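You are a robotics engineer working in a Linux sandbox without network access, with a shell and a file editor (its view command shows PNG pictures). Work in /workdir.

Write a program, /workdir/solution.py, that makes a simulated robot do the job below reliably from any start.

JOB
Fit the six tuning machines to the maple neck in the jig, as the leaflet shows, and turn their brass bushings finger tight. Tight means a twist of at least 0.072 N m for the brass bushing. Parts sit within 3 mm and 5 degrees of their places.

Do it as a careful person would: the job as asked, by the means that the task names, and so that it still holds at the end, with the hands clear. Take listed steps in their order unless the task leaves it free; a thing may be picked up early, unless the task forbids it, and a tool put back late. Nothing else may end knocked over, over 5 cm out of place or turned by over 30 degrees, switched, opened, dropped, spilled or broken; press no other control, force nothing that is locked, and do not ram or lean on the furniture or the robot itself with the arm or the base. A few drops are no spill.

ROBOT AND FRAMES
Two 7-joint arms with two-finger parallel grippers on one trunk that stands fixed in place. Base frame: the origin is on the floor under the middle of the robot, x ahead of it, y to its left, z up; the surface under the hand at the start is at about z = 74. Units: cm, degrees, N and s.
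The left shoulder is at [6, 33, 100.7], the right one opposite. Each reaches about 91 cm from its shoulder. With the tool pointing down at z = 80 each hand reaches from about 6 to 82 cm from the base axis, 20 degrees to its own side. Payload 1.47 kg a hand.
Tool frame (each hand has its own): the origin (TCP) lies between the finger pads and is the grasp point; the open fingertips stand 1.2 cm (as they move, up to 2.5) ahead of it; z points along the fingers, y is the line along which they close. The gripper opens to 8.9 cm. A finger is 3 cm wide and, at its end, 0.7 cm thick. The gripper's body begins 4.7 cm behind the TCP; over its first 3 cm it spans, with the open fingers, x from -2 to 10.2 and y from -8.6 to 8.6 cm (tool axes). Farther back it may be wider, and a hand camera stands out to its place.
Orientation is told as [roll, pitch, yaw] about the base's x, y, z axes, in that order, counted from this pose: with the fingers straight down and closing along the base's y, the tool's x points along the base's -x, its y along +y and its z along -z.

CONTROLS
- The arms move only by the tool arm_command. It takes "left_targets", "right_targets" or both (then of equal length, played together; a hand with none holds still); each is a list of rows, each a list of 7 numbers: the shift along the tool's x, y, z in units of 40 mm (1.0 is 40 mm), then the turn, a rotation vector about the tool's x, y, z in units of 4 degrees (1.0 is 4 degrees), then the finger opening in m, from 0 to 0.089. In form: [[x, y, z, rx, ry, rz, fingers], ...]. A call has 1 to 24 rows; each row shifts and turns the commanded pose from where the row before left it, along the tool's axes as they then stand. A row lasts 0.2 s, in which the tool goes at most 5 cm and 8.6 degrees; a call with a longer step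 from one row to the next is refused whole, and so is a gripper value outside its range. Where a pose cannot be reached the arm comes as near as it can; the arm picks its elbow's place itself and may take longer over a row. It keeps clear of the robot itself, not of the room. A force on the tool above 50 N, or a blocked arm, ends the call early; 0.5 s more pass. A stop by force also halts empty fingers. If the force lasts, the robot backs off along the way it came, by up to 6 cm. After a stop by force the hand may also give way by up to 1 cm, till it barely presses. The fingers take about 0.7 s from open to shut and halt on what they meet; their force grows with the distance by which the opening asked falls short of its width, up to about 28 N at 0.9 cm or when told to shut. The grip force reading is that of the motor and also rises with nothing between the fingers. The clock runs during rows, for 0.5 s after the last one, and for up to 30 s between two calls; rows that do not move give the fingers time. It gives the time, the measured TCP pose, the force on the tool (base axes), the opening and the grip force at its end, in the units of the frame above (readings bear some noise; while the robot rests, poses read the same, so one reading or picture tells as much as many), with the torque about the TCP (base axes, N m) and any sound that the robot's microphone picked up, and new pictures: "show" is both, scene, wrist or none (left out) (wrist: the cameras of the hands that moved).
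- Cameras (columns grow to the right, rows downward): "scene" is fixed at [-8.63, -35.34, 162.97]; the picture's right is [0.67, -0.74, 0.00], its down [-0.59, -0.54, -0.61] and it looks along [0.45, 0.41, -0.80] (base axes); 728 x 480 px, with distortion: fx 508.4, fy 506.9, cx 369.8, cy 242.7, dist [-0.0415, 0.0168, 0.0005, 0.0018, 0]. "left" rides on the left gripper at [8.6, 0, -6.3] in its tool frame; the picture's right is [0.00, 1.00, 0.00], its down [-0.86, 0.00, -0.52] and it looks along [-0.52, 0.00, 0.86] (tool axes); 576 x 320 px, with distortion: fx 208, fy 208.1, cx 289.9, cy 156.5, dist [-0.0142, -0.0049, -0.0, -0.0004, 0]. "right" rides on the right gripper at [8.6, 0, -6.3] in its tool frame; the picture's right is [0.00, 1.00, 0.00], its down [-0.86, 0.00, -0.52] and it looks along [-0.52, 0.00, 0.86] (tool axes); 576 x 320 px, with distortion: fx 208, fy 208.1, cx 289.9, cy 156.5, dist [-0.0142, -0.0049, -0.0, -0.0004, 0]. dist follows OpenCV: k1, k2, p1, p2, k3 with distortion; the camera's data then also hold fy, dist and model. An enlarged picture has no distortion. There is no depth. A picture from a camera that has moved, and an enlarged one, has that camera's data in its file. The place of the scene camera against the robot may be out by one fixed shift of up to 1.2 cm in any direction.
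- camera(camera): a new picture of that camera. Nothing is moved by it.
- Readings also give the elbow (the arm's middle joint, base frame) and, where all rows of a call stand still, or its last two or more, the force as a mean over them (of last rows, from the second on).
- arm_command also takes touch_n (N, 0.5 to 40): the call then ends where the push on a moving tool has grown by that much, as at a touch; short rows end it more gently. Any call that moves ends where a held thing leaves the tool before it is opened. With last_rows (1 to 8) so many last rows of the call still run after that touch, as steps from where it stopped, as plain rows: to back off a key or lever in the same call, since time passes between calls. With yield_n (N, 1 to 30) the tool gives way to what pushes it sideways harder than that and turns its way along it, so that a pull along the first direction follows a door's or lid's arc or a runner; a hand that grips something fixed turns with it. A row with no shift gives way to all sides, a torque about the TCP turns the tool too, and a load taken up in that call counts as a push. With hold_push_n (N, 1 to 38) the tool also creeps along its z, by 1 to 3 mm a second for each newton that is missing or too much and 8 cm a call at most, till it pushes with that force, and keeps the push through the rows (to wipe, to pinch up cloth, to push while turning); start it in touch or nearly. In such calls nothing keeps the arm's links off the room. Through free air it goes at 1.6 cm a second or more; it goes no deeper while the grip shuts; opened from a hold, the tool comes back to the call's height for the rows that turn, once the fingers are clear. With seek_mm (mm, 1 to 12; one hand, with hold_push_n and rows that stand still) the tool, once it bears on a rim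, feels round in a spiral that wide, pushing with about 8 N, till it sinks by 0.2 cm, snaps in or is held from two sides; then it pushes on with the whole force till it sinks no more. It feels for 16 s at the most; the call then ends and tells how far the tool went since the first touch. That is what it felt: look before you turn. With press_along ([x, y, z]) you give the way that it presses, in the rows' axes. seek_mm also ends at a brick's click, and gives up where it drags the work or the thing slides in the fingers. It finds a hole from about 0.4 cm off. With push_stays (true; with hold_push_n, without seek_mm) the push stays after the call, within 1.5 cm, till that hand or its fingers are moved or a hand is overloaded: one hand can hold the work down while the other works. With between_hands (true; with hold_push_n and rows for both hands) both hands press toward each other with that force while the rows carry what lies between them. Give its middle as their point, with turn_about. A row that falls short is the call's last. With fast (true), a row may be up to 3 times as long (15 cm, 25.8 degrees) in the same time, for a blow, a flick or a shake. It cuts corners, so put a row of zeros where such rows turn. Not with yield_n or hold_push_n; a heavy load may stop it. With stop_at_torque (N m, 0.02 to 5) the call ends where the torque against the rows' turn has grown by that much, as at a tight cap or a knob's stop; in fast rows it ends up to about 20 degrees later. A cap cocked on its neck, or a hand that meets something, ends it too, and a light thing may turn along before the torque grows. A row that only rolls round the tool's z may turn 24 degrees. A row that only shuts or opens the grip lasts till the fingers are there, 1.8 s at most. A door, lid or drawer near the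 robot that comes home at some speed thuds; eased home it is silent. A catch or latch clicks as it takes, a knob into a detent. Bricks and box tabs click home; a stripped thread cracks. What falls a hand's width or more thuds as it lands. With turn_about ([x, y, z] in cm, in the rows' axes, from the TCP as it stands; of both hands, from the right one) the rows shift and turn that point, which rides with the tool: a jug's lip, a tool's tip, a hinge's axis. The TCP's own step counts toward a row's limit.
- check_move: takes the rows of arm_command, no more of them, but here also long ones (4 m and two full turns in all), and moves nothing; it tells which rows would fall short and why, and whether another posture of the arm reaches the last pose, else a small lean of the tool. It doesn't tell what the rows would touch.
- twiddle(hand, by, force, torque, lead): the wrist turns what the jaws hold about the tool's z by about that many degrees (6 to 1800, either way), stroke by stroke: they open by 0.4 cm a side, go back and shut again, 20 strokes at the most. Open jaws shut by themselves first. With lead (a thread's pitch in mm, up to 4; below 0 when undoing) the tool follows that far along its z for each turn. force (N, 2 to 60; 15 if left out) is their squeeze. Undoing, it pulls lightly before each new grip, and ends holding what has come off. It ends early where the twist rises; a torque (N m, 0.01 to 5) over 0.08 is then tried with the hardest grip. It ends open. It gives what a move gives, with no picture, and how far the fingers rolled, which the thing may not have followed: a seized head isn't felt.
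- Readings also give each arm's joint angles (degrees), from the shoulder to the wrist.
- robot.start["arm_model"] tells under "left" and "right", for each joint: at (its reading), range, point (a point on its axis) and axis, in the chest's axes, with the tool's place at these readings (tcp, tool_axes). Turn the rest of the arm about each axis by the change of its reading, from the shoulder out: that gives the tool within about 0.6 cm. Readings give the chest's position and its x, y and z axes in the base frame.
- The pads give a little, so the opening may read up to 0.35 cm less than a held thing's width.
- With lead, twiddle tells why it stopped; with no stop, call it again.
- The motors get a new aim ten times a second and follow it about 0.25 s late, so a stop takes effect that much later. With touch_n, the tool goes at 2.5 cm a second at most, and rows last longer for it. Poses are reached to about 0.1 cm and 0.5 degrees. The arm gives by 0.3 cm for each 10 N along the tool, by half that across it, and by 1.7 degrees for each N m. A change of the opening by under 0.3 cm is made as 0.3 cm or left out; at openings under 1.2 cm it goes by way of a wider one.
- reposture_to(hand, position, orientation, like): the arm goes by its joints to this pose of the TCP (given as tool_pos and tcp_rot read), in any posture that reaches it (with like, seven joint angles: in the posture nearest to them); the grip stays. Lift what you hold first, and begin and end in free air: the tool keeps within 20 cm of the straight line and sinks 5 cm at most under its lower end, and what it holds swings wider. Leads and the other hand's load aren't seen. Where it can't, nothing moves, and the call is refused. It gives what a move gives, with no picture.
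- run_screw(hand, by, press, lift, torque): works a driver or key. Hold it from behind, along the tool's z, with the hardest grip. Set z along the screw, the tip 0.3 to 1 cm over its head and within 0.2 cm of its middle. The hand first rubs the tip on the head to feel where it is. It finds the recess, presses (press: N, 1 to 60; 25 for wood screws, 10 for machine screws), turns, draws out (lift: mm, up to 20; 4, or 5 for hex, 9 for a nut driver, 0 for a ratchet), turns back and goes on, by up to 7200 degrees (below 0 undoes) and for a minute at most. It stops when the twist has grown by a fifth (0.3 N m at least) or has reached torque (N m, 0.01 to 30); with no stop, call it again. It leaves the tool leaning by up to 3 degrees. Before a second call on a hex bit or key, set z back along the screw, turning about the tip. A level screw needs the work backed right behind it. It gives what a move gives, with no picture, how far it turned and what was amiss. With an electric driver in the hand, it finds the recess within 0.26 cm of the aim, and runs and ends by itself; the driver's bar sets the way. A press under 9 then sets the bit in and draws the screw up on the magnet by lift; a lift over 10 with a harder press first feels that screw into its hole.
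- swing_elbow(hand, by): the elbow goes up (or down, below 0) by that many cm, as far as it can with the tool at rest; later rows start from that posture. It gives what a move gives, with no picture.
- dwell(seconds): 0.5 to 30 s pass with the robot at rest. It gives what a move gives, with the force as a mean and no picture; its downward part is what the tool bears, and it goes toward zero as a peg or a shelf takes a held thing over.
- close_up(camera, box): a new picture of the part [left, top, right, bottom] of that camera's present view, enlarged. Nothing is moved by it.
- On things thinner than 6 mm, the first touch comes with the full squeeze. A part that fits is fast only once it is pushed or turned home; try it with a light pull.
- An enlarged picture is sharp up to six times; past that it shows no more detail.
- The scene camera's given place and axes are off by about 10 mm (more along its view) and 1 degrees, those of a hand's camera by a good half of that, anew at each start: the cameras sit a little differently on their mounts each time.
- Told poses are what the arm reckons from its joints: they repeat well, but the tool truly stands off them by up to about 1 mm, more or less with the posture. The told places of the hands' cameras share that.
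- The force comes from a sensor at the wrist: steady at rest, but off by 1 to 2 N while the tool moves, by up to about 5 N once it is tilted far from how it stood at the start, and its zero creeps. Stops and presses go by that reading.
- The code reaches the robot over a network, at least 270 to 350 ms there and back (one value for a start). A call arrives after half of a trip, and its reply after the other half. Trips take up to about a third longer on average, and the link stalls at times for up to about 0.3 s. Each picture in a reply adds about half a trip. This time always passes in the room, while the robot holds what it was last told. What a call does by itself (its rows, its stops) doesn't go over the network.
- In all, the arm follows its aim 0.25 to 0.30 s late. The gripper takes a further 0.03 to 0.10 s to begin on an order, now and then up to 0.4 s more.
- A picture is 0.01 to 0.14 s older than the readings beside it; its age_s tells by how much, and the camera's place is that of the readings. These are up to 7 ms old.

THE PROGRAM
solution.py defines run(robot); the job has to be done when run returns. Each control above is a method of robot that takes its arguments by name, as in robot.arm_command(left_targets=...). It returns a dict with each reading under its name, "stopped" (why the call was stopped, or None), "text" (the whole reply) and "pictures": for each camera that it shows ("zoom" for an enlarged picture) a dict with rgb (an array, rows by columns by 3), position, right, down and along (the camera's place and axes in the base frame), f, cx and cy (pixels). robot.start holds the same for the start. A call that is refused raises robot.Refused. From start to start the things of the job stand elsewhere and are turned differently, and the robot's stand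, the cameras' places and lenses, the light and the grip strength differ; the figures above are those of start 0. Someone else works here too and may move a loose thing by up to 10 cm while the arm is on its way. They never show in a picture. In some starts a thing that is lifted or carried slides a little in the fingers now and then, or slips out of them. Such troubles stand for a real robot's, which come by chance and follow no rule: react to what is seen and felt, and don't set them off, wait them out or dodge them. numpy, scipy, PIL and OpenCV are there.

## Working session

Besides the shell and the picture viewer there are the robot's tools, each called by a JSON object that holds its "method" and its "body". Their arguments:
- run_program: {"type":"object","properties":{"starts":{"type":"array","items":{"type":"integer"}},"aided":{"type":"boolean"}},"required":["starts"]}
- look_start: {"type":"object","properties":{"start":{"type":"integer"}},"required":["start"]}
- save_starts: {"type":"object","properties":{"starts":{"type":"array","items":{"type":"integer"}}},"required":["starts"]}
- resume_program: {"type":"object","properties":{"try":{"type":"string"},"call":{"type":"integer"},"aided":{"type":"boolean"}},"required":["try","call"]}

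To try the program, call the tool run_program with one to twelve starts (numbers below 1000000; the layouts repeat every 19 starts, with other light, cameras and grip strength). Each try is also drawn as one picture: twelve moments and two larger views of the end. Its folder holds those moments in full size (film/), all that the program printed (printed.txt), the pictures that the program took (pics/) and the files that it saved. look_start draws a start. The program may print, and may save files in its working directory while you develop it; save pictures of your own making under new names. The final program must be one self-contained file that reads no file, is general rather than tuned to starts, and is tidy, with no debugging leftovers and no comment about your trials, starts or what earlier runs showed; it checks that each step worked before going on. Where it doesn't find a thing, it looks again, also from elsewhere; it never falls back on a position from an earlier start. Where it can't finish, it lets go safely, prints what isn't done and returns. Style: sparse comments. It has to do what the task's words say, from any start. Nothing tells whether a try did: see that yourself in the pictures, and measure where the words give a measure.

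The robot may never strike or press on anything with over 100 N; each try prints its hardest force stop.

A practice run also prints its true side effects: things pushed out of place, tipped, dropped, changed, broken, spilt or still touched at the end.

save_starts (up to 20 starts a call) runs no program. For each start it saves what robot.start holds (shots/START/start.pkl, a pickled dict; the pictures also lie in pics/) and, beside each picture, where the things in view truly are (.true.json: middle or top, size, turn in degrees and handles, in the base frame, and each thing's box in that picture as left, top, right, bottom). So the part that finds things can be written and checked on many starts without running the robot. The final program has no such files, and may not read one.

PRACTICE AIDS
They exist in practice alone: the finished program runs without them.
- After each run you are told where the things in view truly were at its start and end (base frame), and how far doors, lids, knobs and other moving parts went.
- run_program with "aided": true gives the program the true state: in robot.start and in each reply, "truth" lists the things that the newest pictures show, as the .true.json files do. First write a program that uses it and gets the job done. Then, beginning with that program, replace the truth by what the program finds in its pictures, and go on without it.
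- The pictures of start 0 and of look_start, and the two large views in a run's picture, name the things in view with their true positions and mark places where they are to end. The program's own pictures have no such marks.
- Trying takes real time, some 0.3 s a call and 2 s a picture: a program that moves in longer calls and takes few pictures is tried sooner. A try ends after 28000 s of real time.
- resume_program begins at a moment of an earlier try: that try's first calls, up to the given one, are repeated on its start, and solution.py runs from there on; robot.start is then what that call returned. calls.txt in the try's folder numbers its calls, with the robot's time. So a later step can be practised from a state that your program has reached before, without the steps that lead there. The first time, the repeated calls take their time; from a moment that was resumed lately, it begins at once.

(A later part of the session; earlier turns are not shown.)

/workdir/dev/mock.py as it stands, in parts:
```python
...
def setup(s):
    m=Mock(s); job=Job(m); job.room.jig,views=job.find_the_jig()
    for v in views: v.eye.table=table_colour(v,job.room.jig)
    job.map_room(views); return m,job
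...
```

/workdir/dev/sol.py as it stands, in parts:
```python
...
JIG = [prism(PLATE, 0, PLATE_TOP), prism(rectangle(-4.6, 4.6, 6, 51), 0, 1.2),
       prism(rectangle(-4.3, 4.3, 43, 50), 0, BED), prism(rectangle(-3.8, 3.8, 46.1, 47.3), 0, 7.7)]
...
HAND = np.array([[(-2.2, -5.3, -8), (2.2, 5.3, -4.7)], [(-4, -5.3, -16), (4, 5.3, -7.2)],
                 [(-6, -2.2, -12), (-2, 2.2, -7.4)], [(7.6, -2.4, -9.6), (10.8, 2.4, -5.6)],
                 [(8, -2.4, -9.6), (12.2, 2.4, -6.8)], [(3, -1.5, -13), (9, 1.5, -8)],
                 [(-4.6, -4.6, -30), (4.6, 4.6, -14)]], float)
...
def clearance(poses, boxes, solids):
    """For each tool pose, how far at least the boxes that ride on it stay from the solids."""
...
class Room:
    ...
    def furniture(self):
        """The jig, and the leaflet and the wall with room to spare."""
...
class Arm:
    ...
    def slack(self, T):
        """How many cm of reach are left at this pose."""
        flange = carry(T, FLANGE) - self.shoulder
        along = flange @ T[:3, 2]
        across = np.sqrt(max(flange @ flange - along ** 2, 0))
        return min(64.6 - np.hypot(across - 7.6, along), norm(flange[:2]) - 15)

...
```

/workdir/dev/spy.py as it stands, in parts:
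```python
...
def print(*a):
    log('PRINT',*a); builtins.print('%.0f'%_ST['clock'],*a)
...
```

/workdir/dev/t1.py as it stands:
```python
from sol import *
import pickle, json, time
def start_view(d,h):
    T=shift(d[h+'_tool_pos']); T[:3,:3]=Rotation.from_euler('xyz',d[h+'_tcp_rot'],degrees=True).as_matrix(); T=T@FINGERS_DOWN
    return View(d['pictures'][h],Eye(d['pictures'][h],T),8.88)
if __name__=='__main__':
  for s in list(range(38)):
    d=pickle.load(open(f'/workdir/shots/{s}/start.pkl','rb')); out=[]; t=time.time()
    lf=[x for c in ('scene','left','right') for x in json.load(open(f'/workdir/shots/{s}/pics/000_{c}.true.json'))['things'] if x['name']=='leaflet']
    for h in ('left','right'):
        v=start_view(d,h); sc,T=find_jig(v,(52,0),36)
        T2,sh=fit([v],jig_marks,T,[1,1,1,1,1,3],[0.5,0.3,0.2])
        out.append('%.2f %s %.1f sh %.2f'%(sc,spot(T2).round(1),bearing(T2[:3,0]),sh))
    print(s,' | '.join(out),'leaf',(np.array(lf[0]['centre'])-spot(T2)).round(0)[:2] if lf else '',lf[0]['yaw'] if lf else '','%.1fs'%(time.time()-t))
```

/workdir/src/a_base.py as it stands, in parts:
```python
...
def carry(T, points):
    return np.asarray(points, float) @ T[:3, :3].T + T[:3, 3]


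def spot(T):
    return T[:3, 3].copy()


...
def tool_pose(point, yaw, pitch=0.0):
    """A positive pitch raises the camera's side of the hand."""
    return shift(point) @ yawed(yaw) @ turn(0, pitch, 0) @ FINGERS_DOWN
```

```bash
cd /workdir; awk '($1>=470 && $1<=493) || ($1>=511 && $1<=524) || ($1>=545)' runs/017_start8/log.txt | cut -c1-260
```

```text
 470    mv r [44.22 -4.03 85.42] [167.8  -0.1   0.1] u-49 J 18 11 20 124 -5 46 53 w 7.99 F [0.3, 0.4, 0.5] M [-0.07, 0.05, 0.01] miss [ 0.   -0.01 -0.02] 
 470   truth ('mapl', [48.5, 34.6, 79.0], -90.0, 0)
 470   pic 77 inspect
 470   identify bushing [76, 77] 0.91 [43.34 -4.06 74.23] y91.6 t0.4 foot 74.23
 474    mv r [43.32 -4.07 80.78] [91.7  0.   0. ] u-126 J 28 15 10 128 -4 38 129 w 2.33 F [0.2, 0.7, 0.9] M [-0.09, 0.01, 0.01] miss [-0.02 -0.   -0.04] 
 474   truth ('mapl', [48.5, 34.6, 79.0], -90.0, 0)
 474   pic 78 pick
 474   fit pick [78] 0.97 [43.32 -4.07 74.24] y91.5 t0.0 d [-0.02  0.   -0.  ] [ 0.   0.  -0.1]
 476    mv r [43.35 -4.07 80.12] [91.7  0.   0. ] u-126 J 28 16 10 128 -4 37 129 w 2.33 F [-0.3, 0.5, 0.6] M [-0.08, -0.05, 0.01] miss [ 0.03 -0.    0.  ] 
 478    mv r [43.31 -4.09 77.86] [91.2  0.   0. ] u-127 J 26 19 12 128 -7 34 132 w 2.33 F [0.0, 0.6, 0.8] M [-0.1, 0.01, 0.01] miss [-0.01 -0.02  0.04] 
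 479    mv r [43.32 -4.08 77.89] [91.2  0.  -0.1] u-127 J 26 19 12 128 -7 34 132 w 1.15 F [-0.1, 0.6, 0.9] M [-0.08, -0.02, 0.01] miss [ 0.   -0.    0.05] 
 480    mv r [43.26 -4.11 80.82] [91.2  0.   0. ] u-127 J 26 15 12 128 -5 38 130 w 1.15 F [0.0, 0.4, 0.0] M [-0.07, 0.0, -0.01] miss [-0.06 -0.03 -0.04] 
 485    mv r [46.21  4.29 85.66] [-161.6    0.1    0. ] u-24 J 20 24 26 107 -13 52 33 w 0.0 F [0.0, -0.1, 0.1] M [0.0, 0.0, 0.01] miss [-1.73 -5.28 -0.03] ['stopped in row 16 (right hand): the held thing left the tool; the commanded pose is now the measured on
 485 PRINT the bushing slipped out of the fingers; trying again
 486    mv l [ 26.98  44.92 105.  ] [89.8 -0.1 -0.1] u-120 J -3 -51 -17 141 -13 88 -104 w 6.99 F [-0.1, 0.2, 0.2] M [-0.01, 0.0, 0.01] miss [-0.   -0.01 -0.  ] 
 487    mv r [46.19  4.31 85.66] [-161.7    0.1    0. ] u-25 J 20 24 26 107 -13 52 34 w 2.29 F [0.0, 0.1, 0.3] M [-0.02, 0.0, 0.01] miss [-0.02  0.02  0.  ] 
 488    mv r [46.19  4.31 85.66] [-161.7    0.1    0. ] u-25 J 20 24 26 107 -13 52 34 w 2.29 F [0.0, 0.1, 0.3] M [-0.02, 0.0, 0.0] miss [-0.01  0.01  0.  ] 
 490    mv r [46.17  4.33 86.  ] [-161.7    0.1    0. ] u-25 J 20 24 26 107 -13 52 33 w 2.29 F [-0.3, 0.4, 0.6] M [-0.06, -0.05, -0.01] miss [-0.02  0.02  0.  ] 
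 493    mv r [46.48  3.41 85.39] [92.9 -0.2 -0.1] u-129 J 34 22 8 109 -4 50 132 w 2.29 F [0.1, 0.5, 0.9] M [-0.09, 0.03, 0.01] miss [-0.03  0.01 -0.05] 
 493   truth ('mapl', [48.5, 34.6, 79.0], -90.0, 0)
 493   pic 79 inspect
 511    mv r [54.71 -5.08 85.42] [160.6   0.3   0.1] u-50 J 16 25 16 104 -9 52 55 w 2.29 F [-0.2, 0.5, 0.6] M [-0.07, -0.02, 0.0] miss [ 0.03  0.03 -0.02] 
 511   truth ('mapl', [48.5, 34.6, 79.0], -90.0, 0)
 511   pic 82 inspect
 511   identify bushing [81, 82] 0.99 [53.77 -5.03 74.23] y99.1 t1.1 foot 74.22
 515    mv r [53.76 -5.04 80.78] [99.   0.1  0.3] u-111 J 26 28 5 108 -3 45 113 w 2.29 F [-0.1, 0.2, 0.3] M [-0.04, -0.01, 0.0] miss [-0.02 -0.01 -0.04] 
 515   truth ('mapl', [48.5, 34.6, 79.0], -90.0, 0)
 515   pic 83 pick
 515   fit pick [83] 0.98 [53.83 -5.07 74.24] y99.4 t0.0 d [ 0.04 -0.03  0.  ] [0.  0.  0.3]
 516    mv r [53.83 -5.1  80.05] [99.2 -0.1 -0.2] u-111 J 26 28 5 108 -3 44 113 w 2.29 F [-0.3, 0.5, 0.4] M [-0.08, -0.03, 0.0] miss [ 0.   -0.03 -0.07] 
 518    mv r [53.82 -5.1  77.78] [99.2 -0.1 -0.1] u-111 J 26 31 4 109 -3 41 113 w 2.29 F [0.4, 0.3, 0.7] M [-0.06, 0.05, 0.0] miss [-0.01 -0.03 -0.04] 
 520    mv r [53.82 -5.09 77.8 ] [99.7 -0.1 -0.2] u-111 J 26 31 4 109 -3 41 113 w 0.0 F [0.3, 0.5, 0.4] M [-0.08, 0.04, 0.0] miss [-0.   -0.01  0.  ] 
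 521    mv r [53.81 -5.1  77.79] [99.7 -0.1 -0.2] u-111 J 26 31 4 109 -3 41 113 w 2.29 F [0.3, 0.5, 0.4] M [-0.08, 0.05, 0.0] miss [-0.01 -0.01 -0.01] 
 521 PRINT the fingers missed the bushing; trying again
 522    mv l [ 26.98  44.92 105.  ] [89.8 -0.1 -0.1] u-120 J -3 -51 -17 141 -13 88 -104 w 6.99 F [-0.1, 0.3, 0.7] M [-0.05, 0.0, 0.01] miss [-0. -0. -0.] 
 524    mv r [53.81 -5.1  77.79] [99.7 -0.1 -0.2] u-111 J 26 31 4 109 -3 41 113 w 2.29 F [0.4, 0.6, 0.4] M [-0.09, 0.05, -0.01] miss [-0.01 -0.01 -0.  ] 
 545    mv r [57.45 -4.66 85.44] [159.4   0.2   0. ] u-50 J 15 30 17 97 -10 55 56 w 2.29 F [-0.1, 0.7, 0.6] M [-0.11, -0.02, 0.0] miss [-0.    0.02 -0.  ] 
 545   truth ('mapl', [48.5, 34.6, 79.0], -90.0, 0)
 545   pic 88 inspect
 545   identify bushing [87, 88] 0.93 [56.6  -4.35 75.77] y-128.7 t178.7 foot 74.26
 549    mv r [57.52 -4.15 79.91] [-173.    -0.1    0.3] u-22 J 11 37 22 97 -17 50 33 w 2.29 F [0.4, 0.5, 0.9] M [-0.08, 0.06, 0.0] miss [-0.04  0.08 -0.04] 
 549   truth ('mapl', [48.5, 34.6, 79.0], -90.0, 0)
 549   pic 89 pick
 549   fit pick [89] 0.99 [56.64 -4.35 75.74] y-129.4 t180.0 d [ 0.02 -0.01 -0.  ] [-0.   0.  -0.6]
 551    mv r [57.65 -4.3  79.26] [-173.8   -0.3   -0.1] u-23 J 11 38 22 97 -17 49 34 w 2.29 F [-0.1, 0.5, 0.4] M [-0.09, -0.02, 0.01] miss [ 0.06 -0.05  0.01] 
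 553    mv r [57.52 -4.23 76.88] [-173.8    0.3    0.1] u-23 J 12 40 20 98 -18 46 35 w 2.29 F [0.0, 0.7, 0.4] M [-0.11, 0.01, 0.01] miss [-0.07  0.02 -0.07] 
 554    mv r [57.54 -4.22 76.93] [-173.8    0.3    0.1] u-23 J 12 39 20 98 -18 46 35 w 2.29 F [0.2, 0.6, 0.5] M [-0.1, 0.04, 0.01] miss [-0.05  0.03 -0.02] 
 555    mv r [57.61 -4.2  77.17] [-174.2    0.4    0.1] u-24 J 12 39 20 98 -18 46 35 w 0.85 F [-0.1, 0.3, 4.3] M [-0.08, 0.08, 0.0] miss [0.05 0.03 0.23] 
 557    mv r [57.59 -4.2  76.98] [-174.2    0.1   -0.3] u-23 J 11 40 21 98 -18 46 35 w 2.26 F [-0.3, 0.5, 0.2] M [-0.08, -0.04, 0.0] miss [ 0.    0.02 -0.07] 
 557 PRINT the fingers missed the bushing; trying again
 558    mv l [ 26.98  44.92 105.  ] [89.8 -0.1 -0.1] u-120 J -3 -51 -17 141 -13 88 -104 w 6.99 F [-0.4, 0.3, 0.4] M [-0.04, -0.04, 0.01] miss [-0. -0. -0.] 
 559    mv r [57.6  -4.2  76.99] [-174.2    0.1   -0.4] u-23 J 11 40 21 98 -18 46 35 w 2.26 F [-0.3, 0.6, 0.2] M [-0.09, -0.05, 0.0] miss [ 0.01  0.01 -0.03] 
 562    mv r [57.58 -4.19 86.03] [-174.2    0.1   -0.4] u-23 J 10 31 23 95 -14 56 32 w 2.29 F [0.0, 0.6, 0.7] M [-0.1, 0.01, 0.0] miss [-0.02  0.01  0.03] 
 562 PRINT a step failed again and again; not done: bushing 1, bushing 2, bushing 3, bushing 4, bushing 5, bushing 6
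 566    mv r [ 27.05 -44.95 105.08] [-89.9   0.3   0.1] u120 J -8 -49 -14 141 -10 88 -107 w 2.29 F [0.1, 0.8, 0.7] M [-0.12, 0.02, 0.0] miss [0.05 0.05 0.08] 
 566 END real 447
```

```bash
cd /workdir; L=$(grep -n 'STEP fit_bushing (1' runs/017_start2/log.txt | cut -d: -f1); sed -n "$L,$((L+60))p" runs/017_start2/log.txt | cut -c1-250
```

```text
 670 STEP fit_bushing (1,) call 376 real 648
 674    mv r [24.71  9.53 85.14] [14.9 -0.2  0. ] u128 J 24 11 43 127 -11 45 -120 w 1.92 F [-0.3, -0.4, -0.1] M [0.07, -0.05, 0.01] miss [ 0.04 -0.01 -0.03] 
 674   truth ('mapl', [48.5, 29.6, 79.0], -90.0, 0) ('bras', [50.6, 12.0, 78.9], 131.0, 0)
 674   pic 90 inspect
 677    mv r [25.8  10.88 85.2 ] [-65.2   0.   -0.2] u49 J 34 13 33 123 -10 46 -42 w 1.92 F [0.1, -0.6, 0.1] M [0.09, 0.02, 0.0] miss [0.02 0.08 0.03] 
 677   truth ('mapl', [48.5, 29.6, 79.0], -90.0, 0) ('bras', [50.6, 12.0, 78.9], 131.0, 0)
 677   pic 91 inspect
 677   identify bushing [90, 91] 1.00 [26.    9.52 74.16] y150.4 t0.4 foot 74.16
 683    mv r [25.98  9.55 80.65] [150.5  -0.1   0.2] u-94 J 52 15 13 128 -5 38 98 w 2.31 F [0.0, -0.4, 0.1] M [0.07, -0.01, 0.01] miss [-0.02  0.04 -0.03] 
 683   truth ('mapl', [48.5, 29.6, 79.0], -90.0, 0) ('bras', [50.6, 12.0, 78.9], 131.0, 0)
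 683   pic 92 pick
 683   fit pick [92] 0.98 [25.97  9.48 74.1 ] y150.5 t0.0 d [-0.02 -0.03 -0.  ] [-0.  -0.   0.1]
 685    mv r [25.94  9.45 79.97] [150.4  -0.1   0.2] u-94 J 52 16 13 128 -6 37 98 w 2.31 F [0.0, -0.5, 0.3] M [0.08, 0.0, 0.01] miss [-0.03 -0.03 -0.01] 
 687    mv r [25.96  9.51 77.64] [150.4  -0.1   0.2] u-94 J 52 19 12 128 -7 34 100 w 2.31 F [-0.3, -0.6, 0.0] M [0.1, -0.05, 0.01] miss [-0.01  0.03 -0.04] 
 689    mv r [25.93  9.49 77.62] [150.4  -0.2  -0.3] u-94 J 52 19 12 129 -7 33 100 w 1.2 F [-0.2, -0.6, 0.0] M [0.09, -0.02, 0.01] miss [-0.04 -0.01 -0.04] 
 690    mv r [25.95  9.48 80.67] [150.4  -0.2  -0.3] u-94 J 52 15 13 128 -5 37 98 w 1.2 F [-0.2, -0.3, -0.2] M [0.05, -0.02, 0.01] miss [ 0.   -0.01  0.03] 
 696    mv r [46.12  8.43 85.44] [-39.   -0.2  -0.1] u95 J 23 30 28 99 -17 55 -84 w 1.2 F [-0.1, -0.4, 0.2] M [0.09, -0.01, 0.0] miss [ 0.06 -0.02  0.02] 
 698    mv r [50.64  8.18 85.46] [ 0.  -0.2 -0.2] u137 J 17 37 33 90 -23 60 -124 w 1.2 F [-0.1, -0.3, 0.4] M [0.02, -0.03, 0.01] miss [ 0.01 -0.04  0.04] 
 698   truth ('mapl', [48.5, 29.6, 79.0], -90.0, 0) ('bras', [50.6, 12.0, 78.9], 131.0, 0) ('bras', [50.5, 8.2, 82.6], 150.0, 1)
 698   pic 93 start_bushing
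 698   fit gauge [93] 1.00 [50.55  8.22 81.9 ] y-0.0 t0.3 d [ 0.04 -0.01  0.  ] [-0.2 -0.1  0.1]
 698   fit start_bushing [93] 0.82 [50.57  8.2  77.7 ] y-0.0 t0.0 d [-0.01 -0.02 -0.  ] [-0.  0.  0.]
 700    mv r [50.63  8.26 84.11] [-0.  -0.1 -0.1] u137 J 17 38 33 90 -23 58 -123 w 1.2 F [0.0, -0.2, -0.2] M [0.05, 0.01, 0.0] miss [-0.03  0.05 -0.01] 
 701    mv r [50.64  8.23 84.1 ] [ 0.  -0.1  0.1] u137 J 17 38 33 91 -23 58 -123 w 1.2 F [-0.2, -0.4, -0.1] M [0.07, -0.03, 0.01] miss [-0.02  0.02 -0.02] 
 705    mv r [50.66  8.21 82.37] [ 0.  -0.2  0. ] u137 J 18 40 32 91 -24 56 -123 w 1.2 F [0.0, -0.2, 0.4] M [0.04, -0.09, 0.01] miss [0.  0.  0.4] ["stopped in row 14 (right hand): the force on the tool changed by as much as was asked; the commanded 
 706    mv r [50.66  8.21 82.36] [ 0.  -0.2  0. ] u137 J 18 40 32 91 -24 56 -123 w 2.04 F [-0.4, -0.4, 0.2] M [0.06, -0.05, 0.01] miss [ 0.    0.   -0.01] 
 707    mv r [50.55  8.18 82.47] [0.  0.3 0.2] u138 J 17 40 32 91 -24 56 -123 w 2.04 F [-0.2, -0.4, -0.1] M [0.07, -0.02, 0.01] miss [-0.02 -0.02  0.02] 
 709    mv r [50.55  8.2  82.47] [0.  0.3 0.1] u138 J 17 40 32 91 -24 56 -123 w 1.2 F [-0.1, -0.1, -0.2] M [0.05, -0.04, 0.01] miss [-0.01  0.01  0.01] 
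 710    mv r [50.55  8.22 82.46] [-16.6   0.3  -0. ] u121 J 19 39 29 91 -22 56 -108 w 1.2 F [-0.7, 0.1, 0.2] M [0.05, 0.0, 0.0] miss [-0.    0.02 -0.  ] ['stopped in row 3 (right hand): the torque grew by the amount asked; the commanded pose is now t
 712    mv r [50.56  8.22 82.46] [-16.7   0.4   0. ] u121 J 19 39 29 91 -22 56 -108 w 1.95 F [-0.1, -0.3, -0.1] M [0.06, -0.01, 0.01] miss [0.01 0.   0.  ] 
 718    mv r [50.57  8.23 82.44] [-76.6   0.4  -0.3] u61 J 28 37 19 92 -13 54 -53 w 1.92 F [0.0, -0.5, 0.0] M [0.08, -0.01, 0.01] miss  ['fingers rolled: 60.0', 'strokes: 1']
 725    mv r [50.59  8.22 82.42] [-136.7   -0.1   -0.3] u1 J 36 36 8 92 -5 53 2 w 1.92 F [-0.2, -0.3, 0.0] M [0.05, -0.03, 0.0] miss  ['fingers rolled: 60.0', 'strokes: 1']
 732    mv r [50.61  8.19 82.41] [163.3  -0.3  -0.2] u-59 J 45 35 -3 92 3 53 58 w 1.92 F [-0.3, -0.6, -0.1] M [0.11, -0.04, 0.0] miss  ['fingers rolled: 60.0', 'strokes: 1']
 739    mv r [50.6   8.18 82.39] [103.   -0.2   0.1] u-119 J 54 36 -14 92 11 53 113 w 1.92 F [-0.1, -0.6, -0.2] M [0.09, -0.01, 0.0] miss  ['fingers rolled: 60.0', 'strokes: 1']
 740    mv r [50.52  8.12 84.86] [103.   -0.2   0.1] u-120 J 54 34 -15 91 10 56 114 w 1.92 F [-0.2, -0.7, -0.5] M [0.11, -0.03, 0.01] miss [-0.08 -0.06 -0.03] 
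 740   truth ('mapl', [48.5, 29.6, 79.0], -90.0, 0) ('bras', [50.6, 12.0, 78.9], 131.0, 0) ('bras', [50.6, 8.2, 79.4], -106.0, 0)
 740   pic 94 sight_bushing
 740   fit <genexpr> [94] 0.79 [50.57  8.2  78.83] y-8.8 t0.1 d [-0.   -0.    0.57] [ 0.1 -0.  -8.8]
 740   fit <genexpr> [94] 0.52 [50.57  8.21 78.67] y37.0 t0.3 d [0.   0.   0.41] [ 0.3 -0.  17. ]
 740   fit <genexpr> [94] 0.54 [50.57  8.2  78.36] y40.7 t0.2 d [-0.   -0.01  0.11] [0.2 0.1 0.7]
 740 PRINT the bushing is not tight; trying again
 742    mv l [ 27.08  44.94 105.1 ] [90.2 -0.3  0. ] u-119 J -20 -48 -6 141 -5 86 -114 w 6.99 F [-0.2, 0.2, -0.8] M [-0.06, -0.04, 0.01] miss [ 0.05 -0.03  0.05] 
 743    mv r [50.53  8.16 84.86] [103.   -0.2   0.1] u-120 J 54 34 -15 91 10 56 114 w 1.92 F [0.0, -0.6, -0.2] M [0.09, 0.0, 0.0] miss [-0.03  0.01 -0.02] 
 745    mv r [50.56  8.18 86.04] [103.1  -0.2  -0. ] u-119 J 54 33 -15 90 10 58 114 w 1.92 F [-0.3, -0.6, -0.1] M [0.09, -0.04, 0.0] miss [0.03 0.02 0.04] 
 750    mv r [50.54  8.22 85.3 ] [-70.5   0.   -0.2] u67 J 27 34 20 90 -13 58 -59 w 1.92 F [0.2, -0.7, -0.2] M [0.1, 0.02, 0.01] miss [-0.02  0.03  0.1 ] 
 753    mv r [50.58  8.16 84.99] [-8.8  0.  -0.1] u128 J 18 37 31 90 -21 59 -116 w 1.92 F [-0.2, -0.5, 0.0] M [0.08, -0.03, 0.0] miss [ 0.01 -0.04  0.06] 
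 753   truth ('mapl', [48.5, 29.6, 79.0], -90.0, 0) ('bras', [50.6, 12.0, 78.9], 131.0, 0) ('bras', [50.6, 8.2, 79.4], -106.0, 0)
 753   pic 95 sight_bushing
 753   fit <genexpr> [95] 0.99 [50.58  8.21 78.8 ] y-16.6 t0.2 d [ 0.01  0.01 -0.02] [-0.2  0.2 -7.8]
 753   fit <genexpr> [95] 0.94 [50.57  8.22 78.83] y-8.0 t0.2 d [-0.    0.01  0.01] [  0.1  -0.1 -19.2]
 753   fit <genexpr> [95] 1.00 [50.58  8.21 78.8 ] y43.7 t0.2 d [ 0.02  0.01 -0.03] [-0.1  0.2 12.6]
 755    mv r [50.59  8.16 84.47] [-16.2   0.   -0.1] u121 J 20 37 30 91 -21 58 -109 w 1.92 F [-0.1, -0.7, 0.1] M [0.11, -0.02, 0.01] miss [ 0.01 -0.06  0.07] 
 757    mv r [50.56  8.23 82.42] [-16.6   0.   -0.1] u121 J 20 39 29 91 -22 56 -108 w 1.92 F [-0.2, -0.6, 0.1] M [0.1, -0.04, 0.0] miss [-0.02  0.01  0.02] 
 758    mv r [50.57  8.22 82.44] [-16.6   0.   -0.1] u121 J 20 39 29 91 -22 56 -108 w 1.92 F [-0.3, -0.5, -0.1] M [0.08, -0.05, 0.0] miss [-0.01  0.    0.04] 
 760    mv r [50.58  8.23 82.45] [-16.1   0.    0. ] u121 J 20 39 29 91 -22 56 -108 w 1.2 F [-0.5, -0.9, 2.0] M [0.05, 0.0, 0.0] miss [0.   0.01 0.03] 
 762    mv r [50.6   8.21 82.43] [-136.4    0.1   -0.4] u1 J 37 35 7 92 -5 53 2 w 1.2 F [0.0, -0.4, 0.3] M [0.13, -0.03, 0.0] miss [ 0.02 -0.01 -0.  ] 
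 764    mv r [50.6   8.21 82.42] [-136.2    0.1   -0.4] u1 J 37 35 7 92 -5 53 2 w 2.01 F [-0.2, -0.6, 0.0] M [0.1, -0.03, 0.0] miss [ 0.01 -0.01 -0.01] 
 766    mv r [50.58  8.25 82.42] [-16.    0.    0.2] u121 J 19 39 30 92 -22 55 -108 w 2.01 F [-0.1, -0.8, 0.4] M [0.13, -0.02, 0.0] miss [-0.01  0.04 -0.01] 
 767    mv r [50.58  8.21 82.32] [-16.2   0.    0.2] u121 J 19 39 30 92 -22 55 -108 w 2.01 F [-0.2, -0.7, 0.1] M [0.11, -0.03, 0.0] miss [-0.   -0.01 -0.05] 
 768    mv r [50.56  8.2  82.33] [-16.2   0.   -0.1] u121 J 19 39 30 91 -22 56 -108 w 1.2 F [1.0, 1.5, -0.1] M [0.12, -0.03, 0.01] miss [-0.02 -0.01 -0.01] 
 770    mv r [50.58  8.21 82.3 ] [-136.5    0.1   -0.3] u1 J 36 36 8 92 -6 53 3 w 1.2 F [-0.1, 0.3, -0.2] M [0.08, -0.04, 0.01] miss [ 0.01  0.   -0.04] 
```

```bash
cd /workdir; grep -n -B1 -A4 'torque grew\|rose to' runs/017_start2/log.txt | grep mv | sed -e 's/J [-0-9 ]*w/w/' -e 's/; the commanded.*//' | cut -c1-215 | head -70; tail -3 runs/017_start2/calls.txt | cut -c1-200; cat dev/layouts.py
```

```text
476- 654    mv r [50.65 12.02 81.8 ] [ 0.1  0.  -0.1] u135 w 1.2 F [1.0, 0.8, -0.2] M [0.04, -0.01, -0.01] miss [ 0.04  0.03 -0.01] 
477: 656    mv r [50.64 12.01 81.8 ] [-5.7  0.  -0.1] u129 w 1.2 F [-0.4, 0.2, 0.3] M [0.05, -0.05, -0.05] miss [ 0.01  0.   -0.01] ['stopped in row 2 (right hand): the torque grew by the amount asked
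478- 657    mv r [50.64 12.01 81.8 ] [-5.7  0.  -0.1] u129 w 1.95 F [-0.2, -0.5, 0.1] M [0.08, -0.02, 0.0] miss [0. 0. 0.] 
479: 669    mv r [50.65 12.01 81.82] [-18.8   0.   -0.1] u116 w 1.92 F [0.0, -0.7, -0.1] M [0.1, 0.01, 0.0] miss  ['fingers rolled: 1.0', 'strokes: 2', 'stopped: the twist at the wrist rose to the torque asked for']
480- 670    mv r [50.63 11.96 84.38] [-18.8   0.    0. ] u116 w 1.92 F [-0.1, -0.2, -0.2] M [0.03, -0.02, 0.0] miss [-0.02 -0.05  0.06] 
513- 709    mv r [50.55  8.2  82.47] [0.  0.3 0.1] u138 w 1.2 F [-0.1, -0.1, -0.2] M [0.05, -0.04, 0.01] miss [-0.01  0.01  0.01] 
514: 710    mv r [50.55  8.22 82.46] [-16.6   0.3  -0. ] u121 w 1.2 F [-0.7, 0.1, 0.2] M [0.05, 0.0, 0.0] miss [-0.    0.02 -0.  ] ['stopped in row 3 (right hand): the torque grew by the amount asked
515- 712    mv r [50.56  8.22 82.46] [-16.7   0.4   0. ] u121 w 1.95 F [-0.1, -0.3, -0.1] M [0.06, -0.01, 0.01] miss [0.01 0.   0.  ] 
516- 718    mv r [50.57  8.23 82.44] [-76.6   0.4  -0.3] u61 w 1.92 F [0.0, -0.5, 0.0] M [0.08, -0.01, 0.01] miss  ['fingers rolled: 60.0', 'strokes: 1']
517- 725    mv r [50.59  8.22 82.42] [-136.7   -0.1   -0.3] u1 w 1.92 F [-0.2, -0.3, 0.0] M [0.05, -0.03, 0.0] miss  ['fingers rolled: 60.0', 'strokes: 1']
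518- 732    mv r [50.61  8.19 82.41] [163.3  -0.3  -0.2] u-59 w 1.92 F [-0.3, -0.6, -0.1] M [0.11, -0.04, 0.0] miss  ['fingers rolled: 60.0', 'strokes: 1']
615- 884    mv r [50.6   8.23 81.85] [-16.4   0.    0.1] u121 w 1.2 F [-0.1, -0.7, 0.1] M [0.12, -0.01, 0.0] miss [ 0.01  0.01 -0.02] 
616: 887    mv r [50.6   8.23 81.83] [-129.     0.1   -0.1] u8 w 1.2 F [-0.3, -0.3, -0.2] M [0.08, -0.04, -0.05] miss [ 0.    0.   -0.03] ['stopped in row 5 (right hand): the torque grew by the amount asked
617- 888    mv r [50.6   8.23 81.82] [-128.5    0.    -0.1] u9 w 1.95 F [-0.1, -0.5, -0.3] M [0.08, -0.02, 0.0] miss [ 0.    0.   -0.01] 
618: 900    mv r [50.61  8.24 81.83] [-138.5    0.1   -0.1] u-1 w 1.92 F [-0.1, -0.6, -0.1] M [0.09, -0.02, 0.0] miss  ['fingers rolled: 1.0', 'strokes: 2', 'stopped: the twist at the wrist rose to the torque asked 
619- 901    mv r [50.62  8.25 84.36] [-138.5    0.1   -0.1] u-1 w 1.92 F [0.0, -0.7, -0.2] M [0.11, 0.0, 0.0] miss [0.01 0.01 0.03] 
742-1088    mv r [50.49  4.38 81.8 ] [-0.1 -0.2  0.3] u140 w 1.2 F [0.2, 0.9, -0.3] M [0.03, -0.04, 0.01] miss [-0.04  0.02 -0.02] 
743:1089    mv r [50.48  4.39 81.8 ] [-3.7 -0.2  0.4] u136 w 1.2 F [-0.9, -0.7, -0.1] M [0.13, -0.04, -0.05] miss [-0.03  0.02 -0.01] ['stopped in row 2 (right hand): the torque grew by the amount asked
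744-1090    mv r [50.48  4.39 81.8 ] [-3.6 -0.2  0.4] u137 w 1.95 F [-0.2, -0.5, -0.3] M [0.08, -0.05, 0.0] miss [0. 0. 0.] 
745:1102    mv r [50.47  4.44 81.79] [-16.4  -0.1   0.4] u124 w 1.92 F [-0.1, -0.4, -0.4] M [0.08, -0.03, 0.0] miss  ['fingers rolled: 1.0', 'strokes: 2', 'stopped: the twist at the wrist rose to the torque asked fo
746-1104    mv r [50.43  4.43 84.34] [-16.4  -0.2   0.4] u124 w 1.92 F [-0.1, -0.4, -0.3] M [0.08, -0.02, 0.0] miss [-0.04 -0.01  0.05] 
874-1302    mv r [46.32 12.01 81.91] [0.2 0.  0. ] u132 w 1.2 F [-0.1, -0.5, -0.2] M [0.11, -0.04, 0.0] miss [-0.05  0.07  0.03] 
875:1303    mv r [46.39 11.99 82.14] [-7.4  0.   0. ] u125 w 0.57 F [-0.2, -1.5, 3.6] M [0.04, -0.02, 0.0] miss [0.05 0.01 0.25] ['stopped in row 2 (right hand): the torque grew by the amount asked
876-1304    mv r [46.37 12.   81.92] [-7.4  0.   0.1] u125 w 2.01 F [0.0, -0.7, -0.3] M [0.11, -0.01, 0.0] miss [-0.02  0.01 -0.22] 
877-1312    mv r [46.38 11.92 82.1 ] [-67.3   0.2   0. ] u65 w 1.29 F [0.2, -0.5, -0.2] M [0.08, 0.03, 0.01] miss  ['fingers rolled: 60.0', 'strokes: 1']
878-1319    mv r [46.41 12.04 82.17] [-127.4    0.    -0.1] u5 w 1.29 F [0.0, -0.5, -0.5] M [0.07, -0.01, 0.01] miss  ['fingers rolled: 60.0', 'strokes: 1']
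879-1326    mv r [46.43 11.98 82.16] [172.7  -0.2  -0.3] u-55 w 1.29 F [-0.1, -0.6, -0.3] M [0.1, -0.02, 0.0] miss  ['fingers rolled: 60.0', 'strokes: 1']
915-1366    mv r [46.31 12.01 81.79] [-16.2   0.    0. ] u116 w 1.2 F [-0.3, -0.6, -0.2] M [0.11, -0.02, 0.01] miss [-0.09  0.01 -0.02] 
916:1368    mv r [46.29 12.02 81.79] [-18.5   0.    0. ] u113 w 1.2 F [-1.0, 0.2, -0.1] M [0.09, -0.01, -0.04] miss [-0.07  0.01 -0.01] ['stopped in row 2 (right hand): the torque grew by the amount asked
917-1369    mv r [46.3  12.01 81.79] [-18.4   0.    0. ] u113 w 1.95 F [0.2, -0.4, -0.3] M [0.06, 0.02, 0.01] miss [ 0.01 -0.01  0.  ] 
918:1380    mv r [46.26 12.04 81.79] [-22.9   0.    0. ] u109 w 1.92 F [0.3, -0.4, -0.1] M [0.06, 0.05, 0.0] miss  ['fingers rolled: 1.0', 'strokes: 2', 'stopped: the twist at the wrist rose to the torque asked for'
919-1382    mv r [46.3  12.03 84.24] [-22.9   0.1  -0. ] u109 w 1.92 F [0.0, -0.4, -0.5] M [0.07, 0.0, 0.0] miss [ 0.04 -0.01 -0.05] 
1044-1576    mv r [46.38  8.22 81.85] [ 0.1  0.1 -0.1] u135 w 1.2 F [0.2, -0.6, -0.2] M [0.07, 0.03, -0.01] miss [ 0.   -0.01  0.01] 
1045:1577    mv r [46.37  8.22 81.84] [-7.   0.1 -0.1] u127 w 1.2 F [-0.4, -0.2, -0.1] M [0.04, -0.03, -0.03] miss [-0.01 -0.   -0.  ] ['stopped in row 2 (right hand): the torque grew by the amount asked
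1046-1578    mv r [46.37  8.22 81.84] [-6.9  0.1 -0.1] u128 w 1.95 F [0.0, -0.6, -0.4] M [0.1, 0.0, 0.0] miss [0. 0. 0.] 
1047:1591    mv r [46.38  8.22 81.85] [-18.3   0.2  -0.1] u116 w 1.92 F [0.3, -0.5, -0.3] M [0.09, 0.04, 0.0] miss  ['fingers rolled: 1.0', 'strokes: 2', 'stopped: the twist at the wrist rose to the torque asked for
1048-1592    mv r [46.37  8.21 84.34] [-18.4   0.2  -0.1] u116 w 1.92 F [0.1, -0.3, -0.5] M [0.06, 0.02, -0.01] miss [-0.01 -0.01 -0.01] 
1166-1755    mv r [46.34  4.42 82.29] [-0.1  0.   0.3] u137 w 1.2 F [-0.3, -1.0, -0.4] M [0.13, -0.06, 0.0] miss [ 0.   -0.    0.03] 
1167:1758    mv r [46.36  4.42 82.25] [-111.2    0.1    0. ] u26 w 1.2 F [0.0, -0.6, -0.8] M [0.08, -0.01, -0.01] miss [ 0.02 -0.   -0.02] ['stopped in row 5 (right hand): the torque grew by the amount asked
1168-1759    mv r [46.36  4.43 82.26] [-111.1    0.1    0. ] u26 w 1.95 F [0.0, -0.6, -0.8] M [0.11, 0.0, 0.0] miss [0.   0.01 0.01] 
1169-1766    mv r [46.38  4.4  82.24] [-171.3    0.1   -0.1] u-34 w 1.92 F [0.3, -0.6, -0.5] M [0.09, 0.04, 0.0] miss  ['fingers rolled: 60.0', 'strokes: 1']
1170-1773    mv r [46.36  4.36 82.22] [128.7   0.   -0.1] u-94 w 1.92 F [0.0, -0.6, -0.3] M [0.1, 0.0, 0.0] miss  ['fingers rolled: 60.0', 'strokes: 1']
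1171-1780    mv r [46.33  4.36 82.2 ] [69.  0.  0.] u-154 w 1.92 F [-0.1, -0.6, -0.6] M [0.11, -0.02, 0.0] miss  ['fingers rolled: 60.0', 'strokes: 1']
1252-1903    mv r [46.35  4.41 81.85] [ 9.4  0.3 -0.2] u147 w 1.2 F [-1.5, -3.1, 0.9] M [0.1, -0.03, 0.0] miss [-0.01 -0.02  0.01] 
1253:1905    mv r [46.3   4.44 81.84] [-13.4  -0.1  -0.2] u124 w 1.2 F [-0.7, -2.1, -0.3] M [0.17, 0.01, -0.07] miss [-0.05  0.02 -0.01] ['stopped in row 3 (right hand): the torque grew by the amount asked
1254-1906    mv r [46.37  4.41 81.84] [-13.1  -0.1  -0.3] u124 w 1.95 F [-0.2, -0.6, -0.1] M [0.1, -0.03, 0.0] miss [ 0.07 -0.03  0.  ] 
1255:1918    mv r [46.33  4.44 81.86] [-19.8  -0.1  -0.2] u117 w 1.92 F [-0.2, -0.5, -0.4] M [0.09, -0.03, -0.01] miss  ['fingers rolled: 1.0', 'strokes: 2', 'stopped: the twist at the wrist rose to the torque asked
1256-1919    mv r [46.31  4.45 84.39] [-19.8  -0.1  -0.2] u117 w 1.92 F [0.0, -0.7, -0.4] M [0.11, 0.0, 0.0] miss [-0.02  0.01  0.03] 
1033 1919.0 s arm_command
1034 1919.4 s close_up
1035 1924.6 s arm_command
import json,pickle,numpy as np,cv2
from t1 import *
def things(s):
    out=[]
    for c in ('scene','left','right'):
        for x in json.load(open(f'/workdir/shots/{s}/pics/000_{c}.true.json'))['things']:
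            if not any(y['name']==x['name'] and norm(np.array(y['centre'])-x['centre'])<0.5 for y in out): out.append(x)
    return out
if __name__=='__main__':
  tiles=[]
  for s in range(19):
    th=things(s)+[x for x in things(s+19) if not any(y['name']==x['name'] and norm(np.array(y['centre'])-x['centre'])<3 for y in things(s))]
    d=pickle.load(open(f'/workdir/shots/{s}/start.pkl','rb'))
    sc,T=max((find_jig(start_view(d,h),(52,0),36) for h in('left','right')),key=lambda a:a[0])
    im=np.full((330,480,3),255,np.uint8); k=3.4
    def px(p): return (int((85-p[1])*k),int((100-p[0])*k))
    def poly(P,c): cv2.polylines(im,[np.array([px(p) for p in P])],True,c,1)
    poly(carry(T,at_height(PLATE,0)),(0,0,0)); poly(carry(T,at_height(rectangle(-4.3,4.3,7,51),0)),(0,0,0))
    for sy in(33,-33): cv2.circle(im,px((6,sy)),int(72*k),(200,200,200),1)
    for x in th:
        A=shift(x['centre'])@yawed(x['yaw']); a,b=np.array(x['size'][:2])/2
        if x['name']=='brass bushing': cv2.circle(im,px(x['centre']),3,(0,140,255) if x['tilt']<10 else (0,0,255),-1)
        else: poly(carry(A,at_height(rectangle(-a,a,-b,b),0)),{'t':(255,0,0),'m':(0,150,0),'l':(150,0,150),'s':(0,100,150)}[x['name'][0]])
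        if x['name'][0]=='m': cv2.circle(im,px(carry(A,[a-6,0,0])),4,(0,150,0),-1)
    cv2.putText(im,'%d  n=%d'%(s,len(th)),(5,20),0,0.6,(0,0,0),2); cv2.rectangle(im,(0,0),(479,329),(0,0,0),1); tiles.append(im)
  tiles.append(tiles[0]*0)
  cv2.imwrite('/tmp/lay.png',np.vstack([np.hstack(tiles[i:i+4]) for i in range(0,20,4)]))
```

```bash
cd /workdir/dev; cat > t7.py <<'E'
from mock import *
for s in range(19):
    m,job=setup(s); J=job.room.jig; out=[]
    for arm in job.arms:
        out.append('%s slack %s'%(arm.name[0],[round(arm.slack(tool_pose(carry(J,(x,y,7.9)),0)),1) for x,y in ((0,0),(2.1,3.8),(2.1,-3.8))]))
    T=[tool_pose(carry(J,(2.1,0,7.8)),y) for y in range(0,360,10)]
    print(s,spot(J)[:2].round(1),*out,'leaflet',(inv(J)@job.room.leaflet)[:2,3].round(1),'min clear %.1f'%clearance(T,HAND,job.room.furniture()[len(JIG):]).min())
E
python3 t7.py
```

```text
0 [43.   4.2] l slack [np.float64(24.9), np.float64(25.4), np.float64(20.9)] r slack [np.float64(19.4), np.float64(15.2), np.float64(20.4)] leaflet [10.8 19.1] min clear 3.1
1 [53.2 13.6] l slack [np.float64(20.8), np.float64(20.1), np.float64(17.3)] r slack [np.float64(5.6), np.float64(1.4), np.float64(6.6)] leaflet [ 8.7 13.2] min clear 1.1
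2 [48.4  8.6] l slack [np.float64(22.9), np.float64(22.7), np.float64(19.1)] r slack [np.float64(12.5), np.float64(8.3), np.float64(13.5)] leaflet [11.3  9.9] min clear 2.6
3 [63.6  3.8] l slack [np.float64(7.3), np.float64(7.0), np.float64(3.7)] r slack [np.float64(3.6), np.float64(-0.3), np.float64(3.7)] leaflet [11.3 11.6] min clear 3.3
4 [58.2  2.8] l slack [np.float64(11.6), np.float64(11.5), np.float64(7.8)] r slack [np.float64(8.6), np.float64(4.7), np.float64(8.8)] leaflet [10.2  7.1] min clear 2.2
5 [47.6  3. ] l slack [np.float64(20.5), np.float64(20.9), np.float64(16.6)] r slack [np.float64(16.8), np.float64(12.7), np.float64(17.5)] leaflet [11.3 11.3] min clear 2.3
6 [43.8 -6.6] l slack [np.float64(17.1), np.float64(18.2), np.float64(12.9)] r slack [np.float64(25.7), np.float64(21.8), np.float64(25.9)] leaflet [ 9.2 11.6] min clear 1.0
7 [47.6 13.4] l slack [np.float64(25.8), np.float64(25.3), np.float64(22.2)] r slack [np.float64(9.6), np.float64(5.4), np.float64(10.9)] leaflet [10.6  7.4] min clear 2.4
8 [48.4 13. ] l slack [np.float64(24.9), np.float64(24.4), np.float64(21.3)] r slack [np.float64(9.3), np.float64(5.1), np.float64(10.6)] leaflet [11.  15.2] min clear 2.7
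9 [42.6 12.2] l slack [np.float64(27.1), np.float64(27.3), np.float64(25.9)] r slack [np.float64(13.7), np.float64(9.4), np.float64(15.2)] leaflet [11.7 10.4] min clear 2.9
10 [52.8 -1.8] l slack [np.float64(13.5), np.float64(13.9), np.float64(9.6)] r slack [np.float64(15.6), np.float64(11.7), np.float64(15.8)] leaflet [10.2  8.9] min clear 2.0
11 [47.8 -1.2] l slack [np.float64(17.8), np.float64(18.4), np.float64(13.8)] r slack [np.float64(19.3), np.float64(15.3), np.float64(19.7)] leaflet [10.5  9.5] min clear 2.1
12 [56.8 -1.4] l slack [np.float64(10.5), np.float64(10.8), np.float64(6.7)] r slack [np.float64(12.0), np.float64(8.2), np.float64(12.1)] leaflet [ 9.1 18.7] min clear 1.1
13 [54.4  2.8] l slack [np.float64(14.8), np.float64(14.9), np.float64(11.0)] r slack [np.float64(11.7), np.float64(7.7), np.float64(12.1)] leaflet [11.5 13.5] min clear 2.6
14 [53.   8.4] l slack [np.float64(18.8), np.float64(18.5), np.float64(15.1)] r slack [np.float64(9.3), np.float64(5.2), np.float64(10.0)] leaflet [10.8  5.6] min clear 2.5
15 [48.6  3.2] l slack [np.float64(19.8), np.float64(20.1), np.float64(15.9)] r slack [np.float64(15.9), np.float64(11.9), np.float64(16.6)] leaflet [8.9 8.9] min clear 0.8
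16 [48.6 -1.4] l slack [np.float64(17.1), np.float64(17.7), np.float64(13.1)] r slack [np.float64(18.8), np.float64(14.8), np.float64(19.2)] leaflet [10.9 12.7] min clear 2.1
17 [54.2  3.4] l slack [np.float64(15.3), np.float64(15.3), np.float64(11.5)] r slack [np.float64(11.5), np.float64(7.5), np.float64(11.9)] leaflet [ 9.5 11.3] min clear 2.3
18 [48.8 -2.6] l slack [np.float64(16.2), np.float64(16.8), np.float64(12.1)] r slack [np.float64(19.3), np.float64(15.4), np.float64(19.6)] leaflet [ 8.8 13. ] min clear 1.3
```

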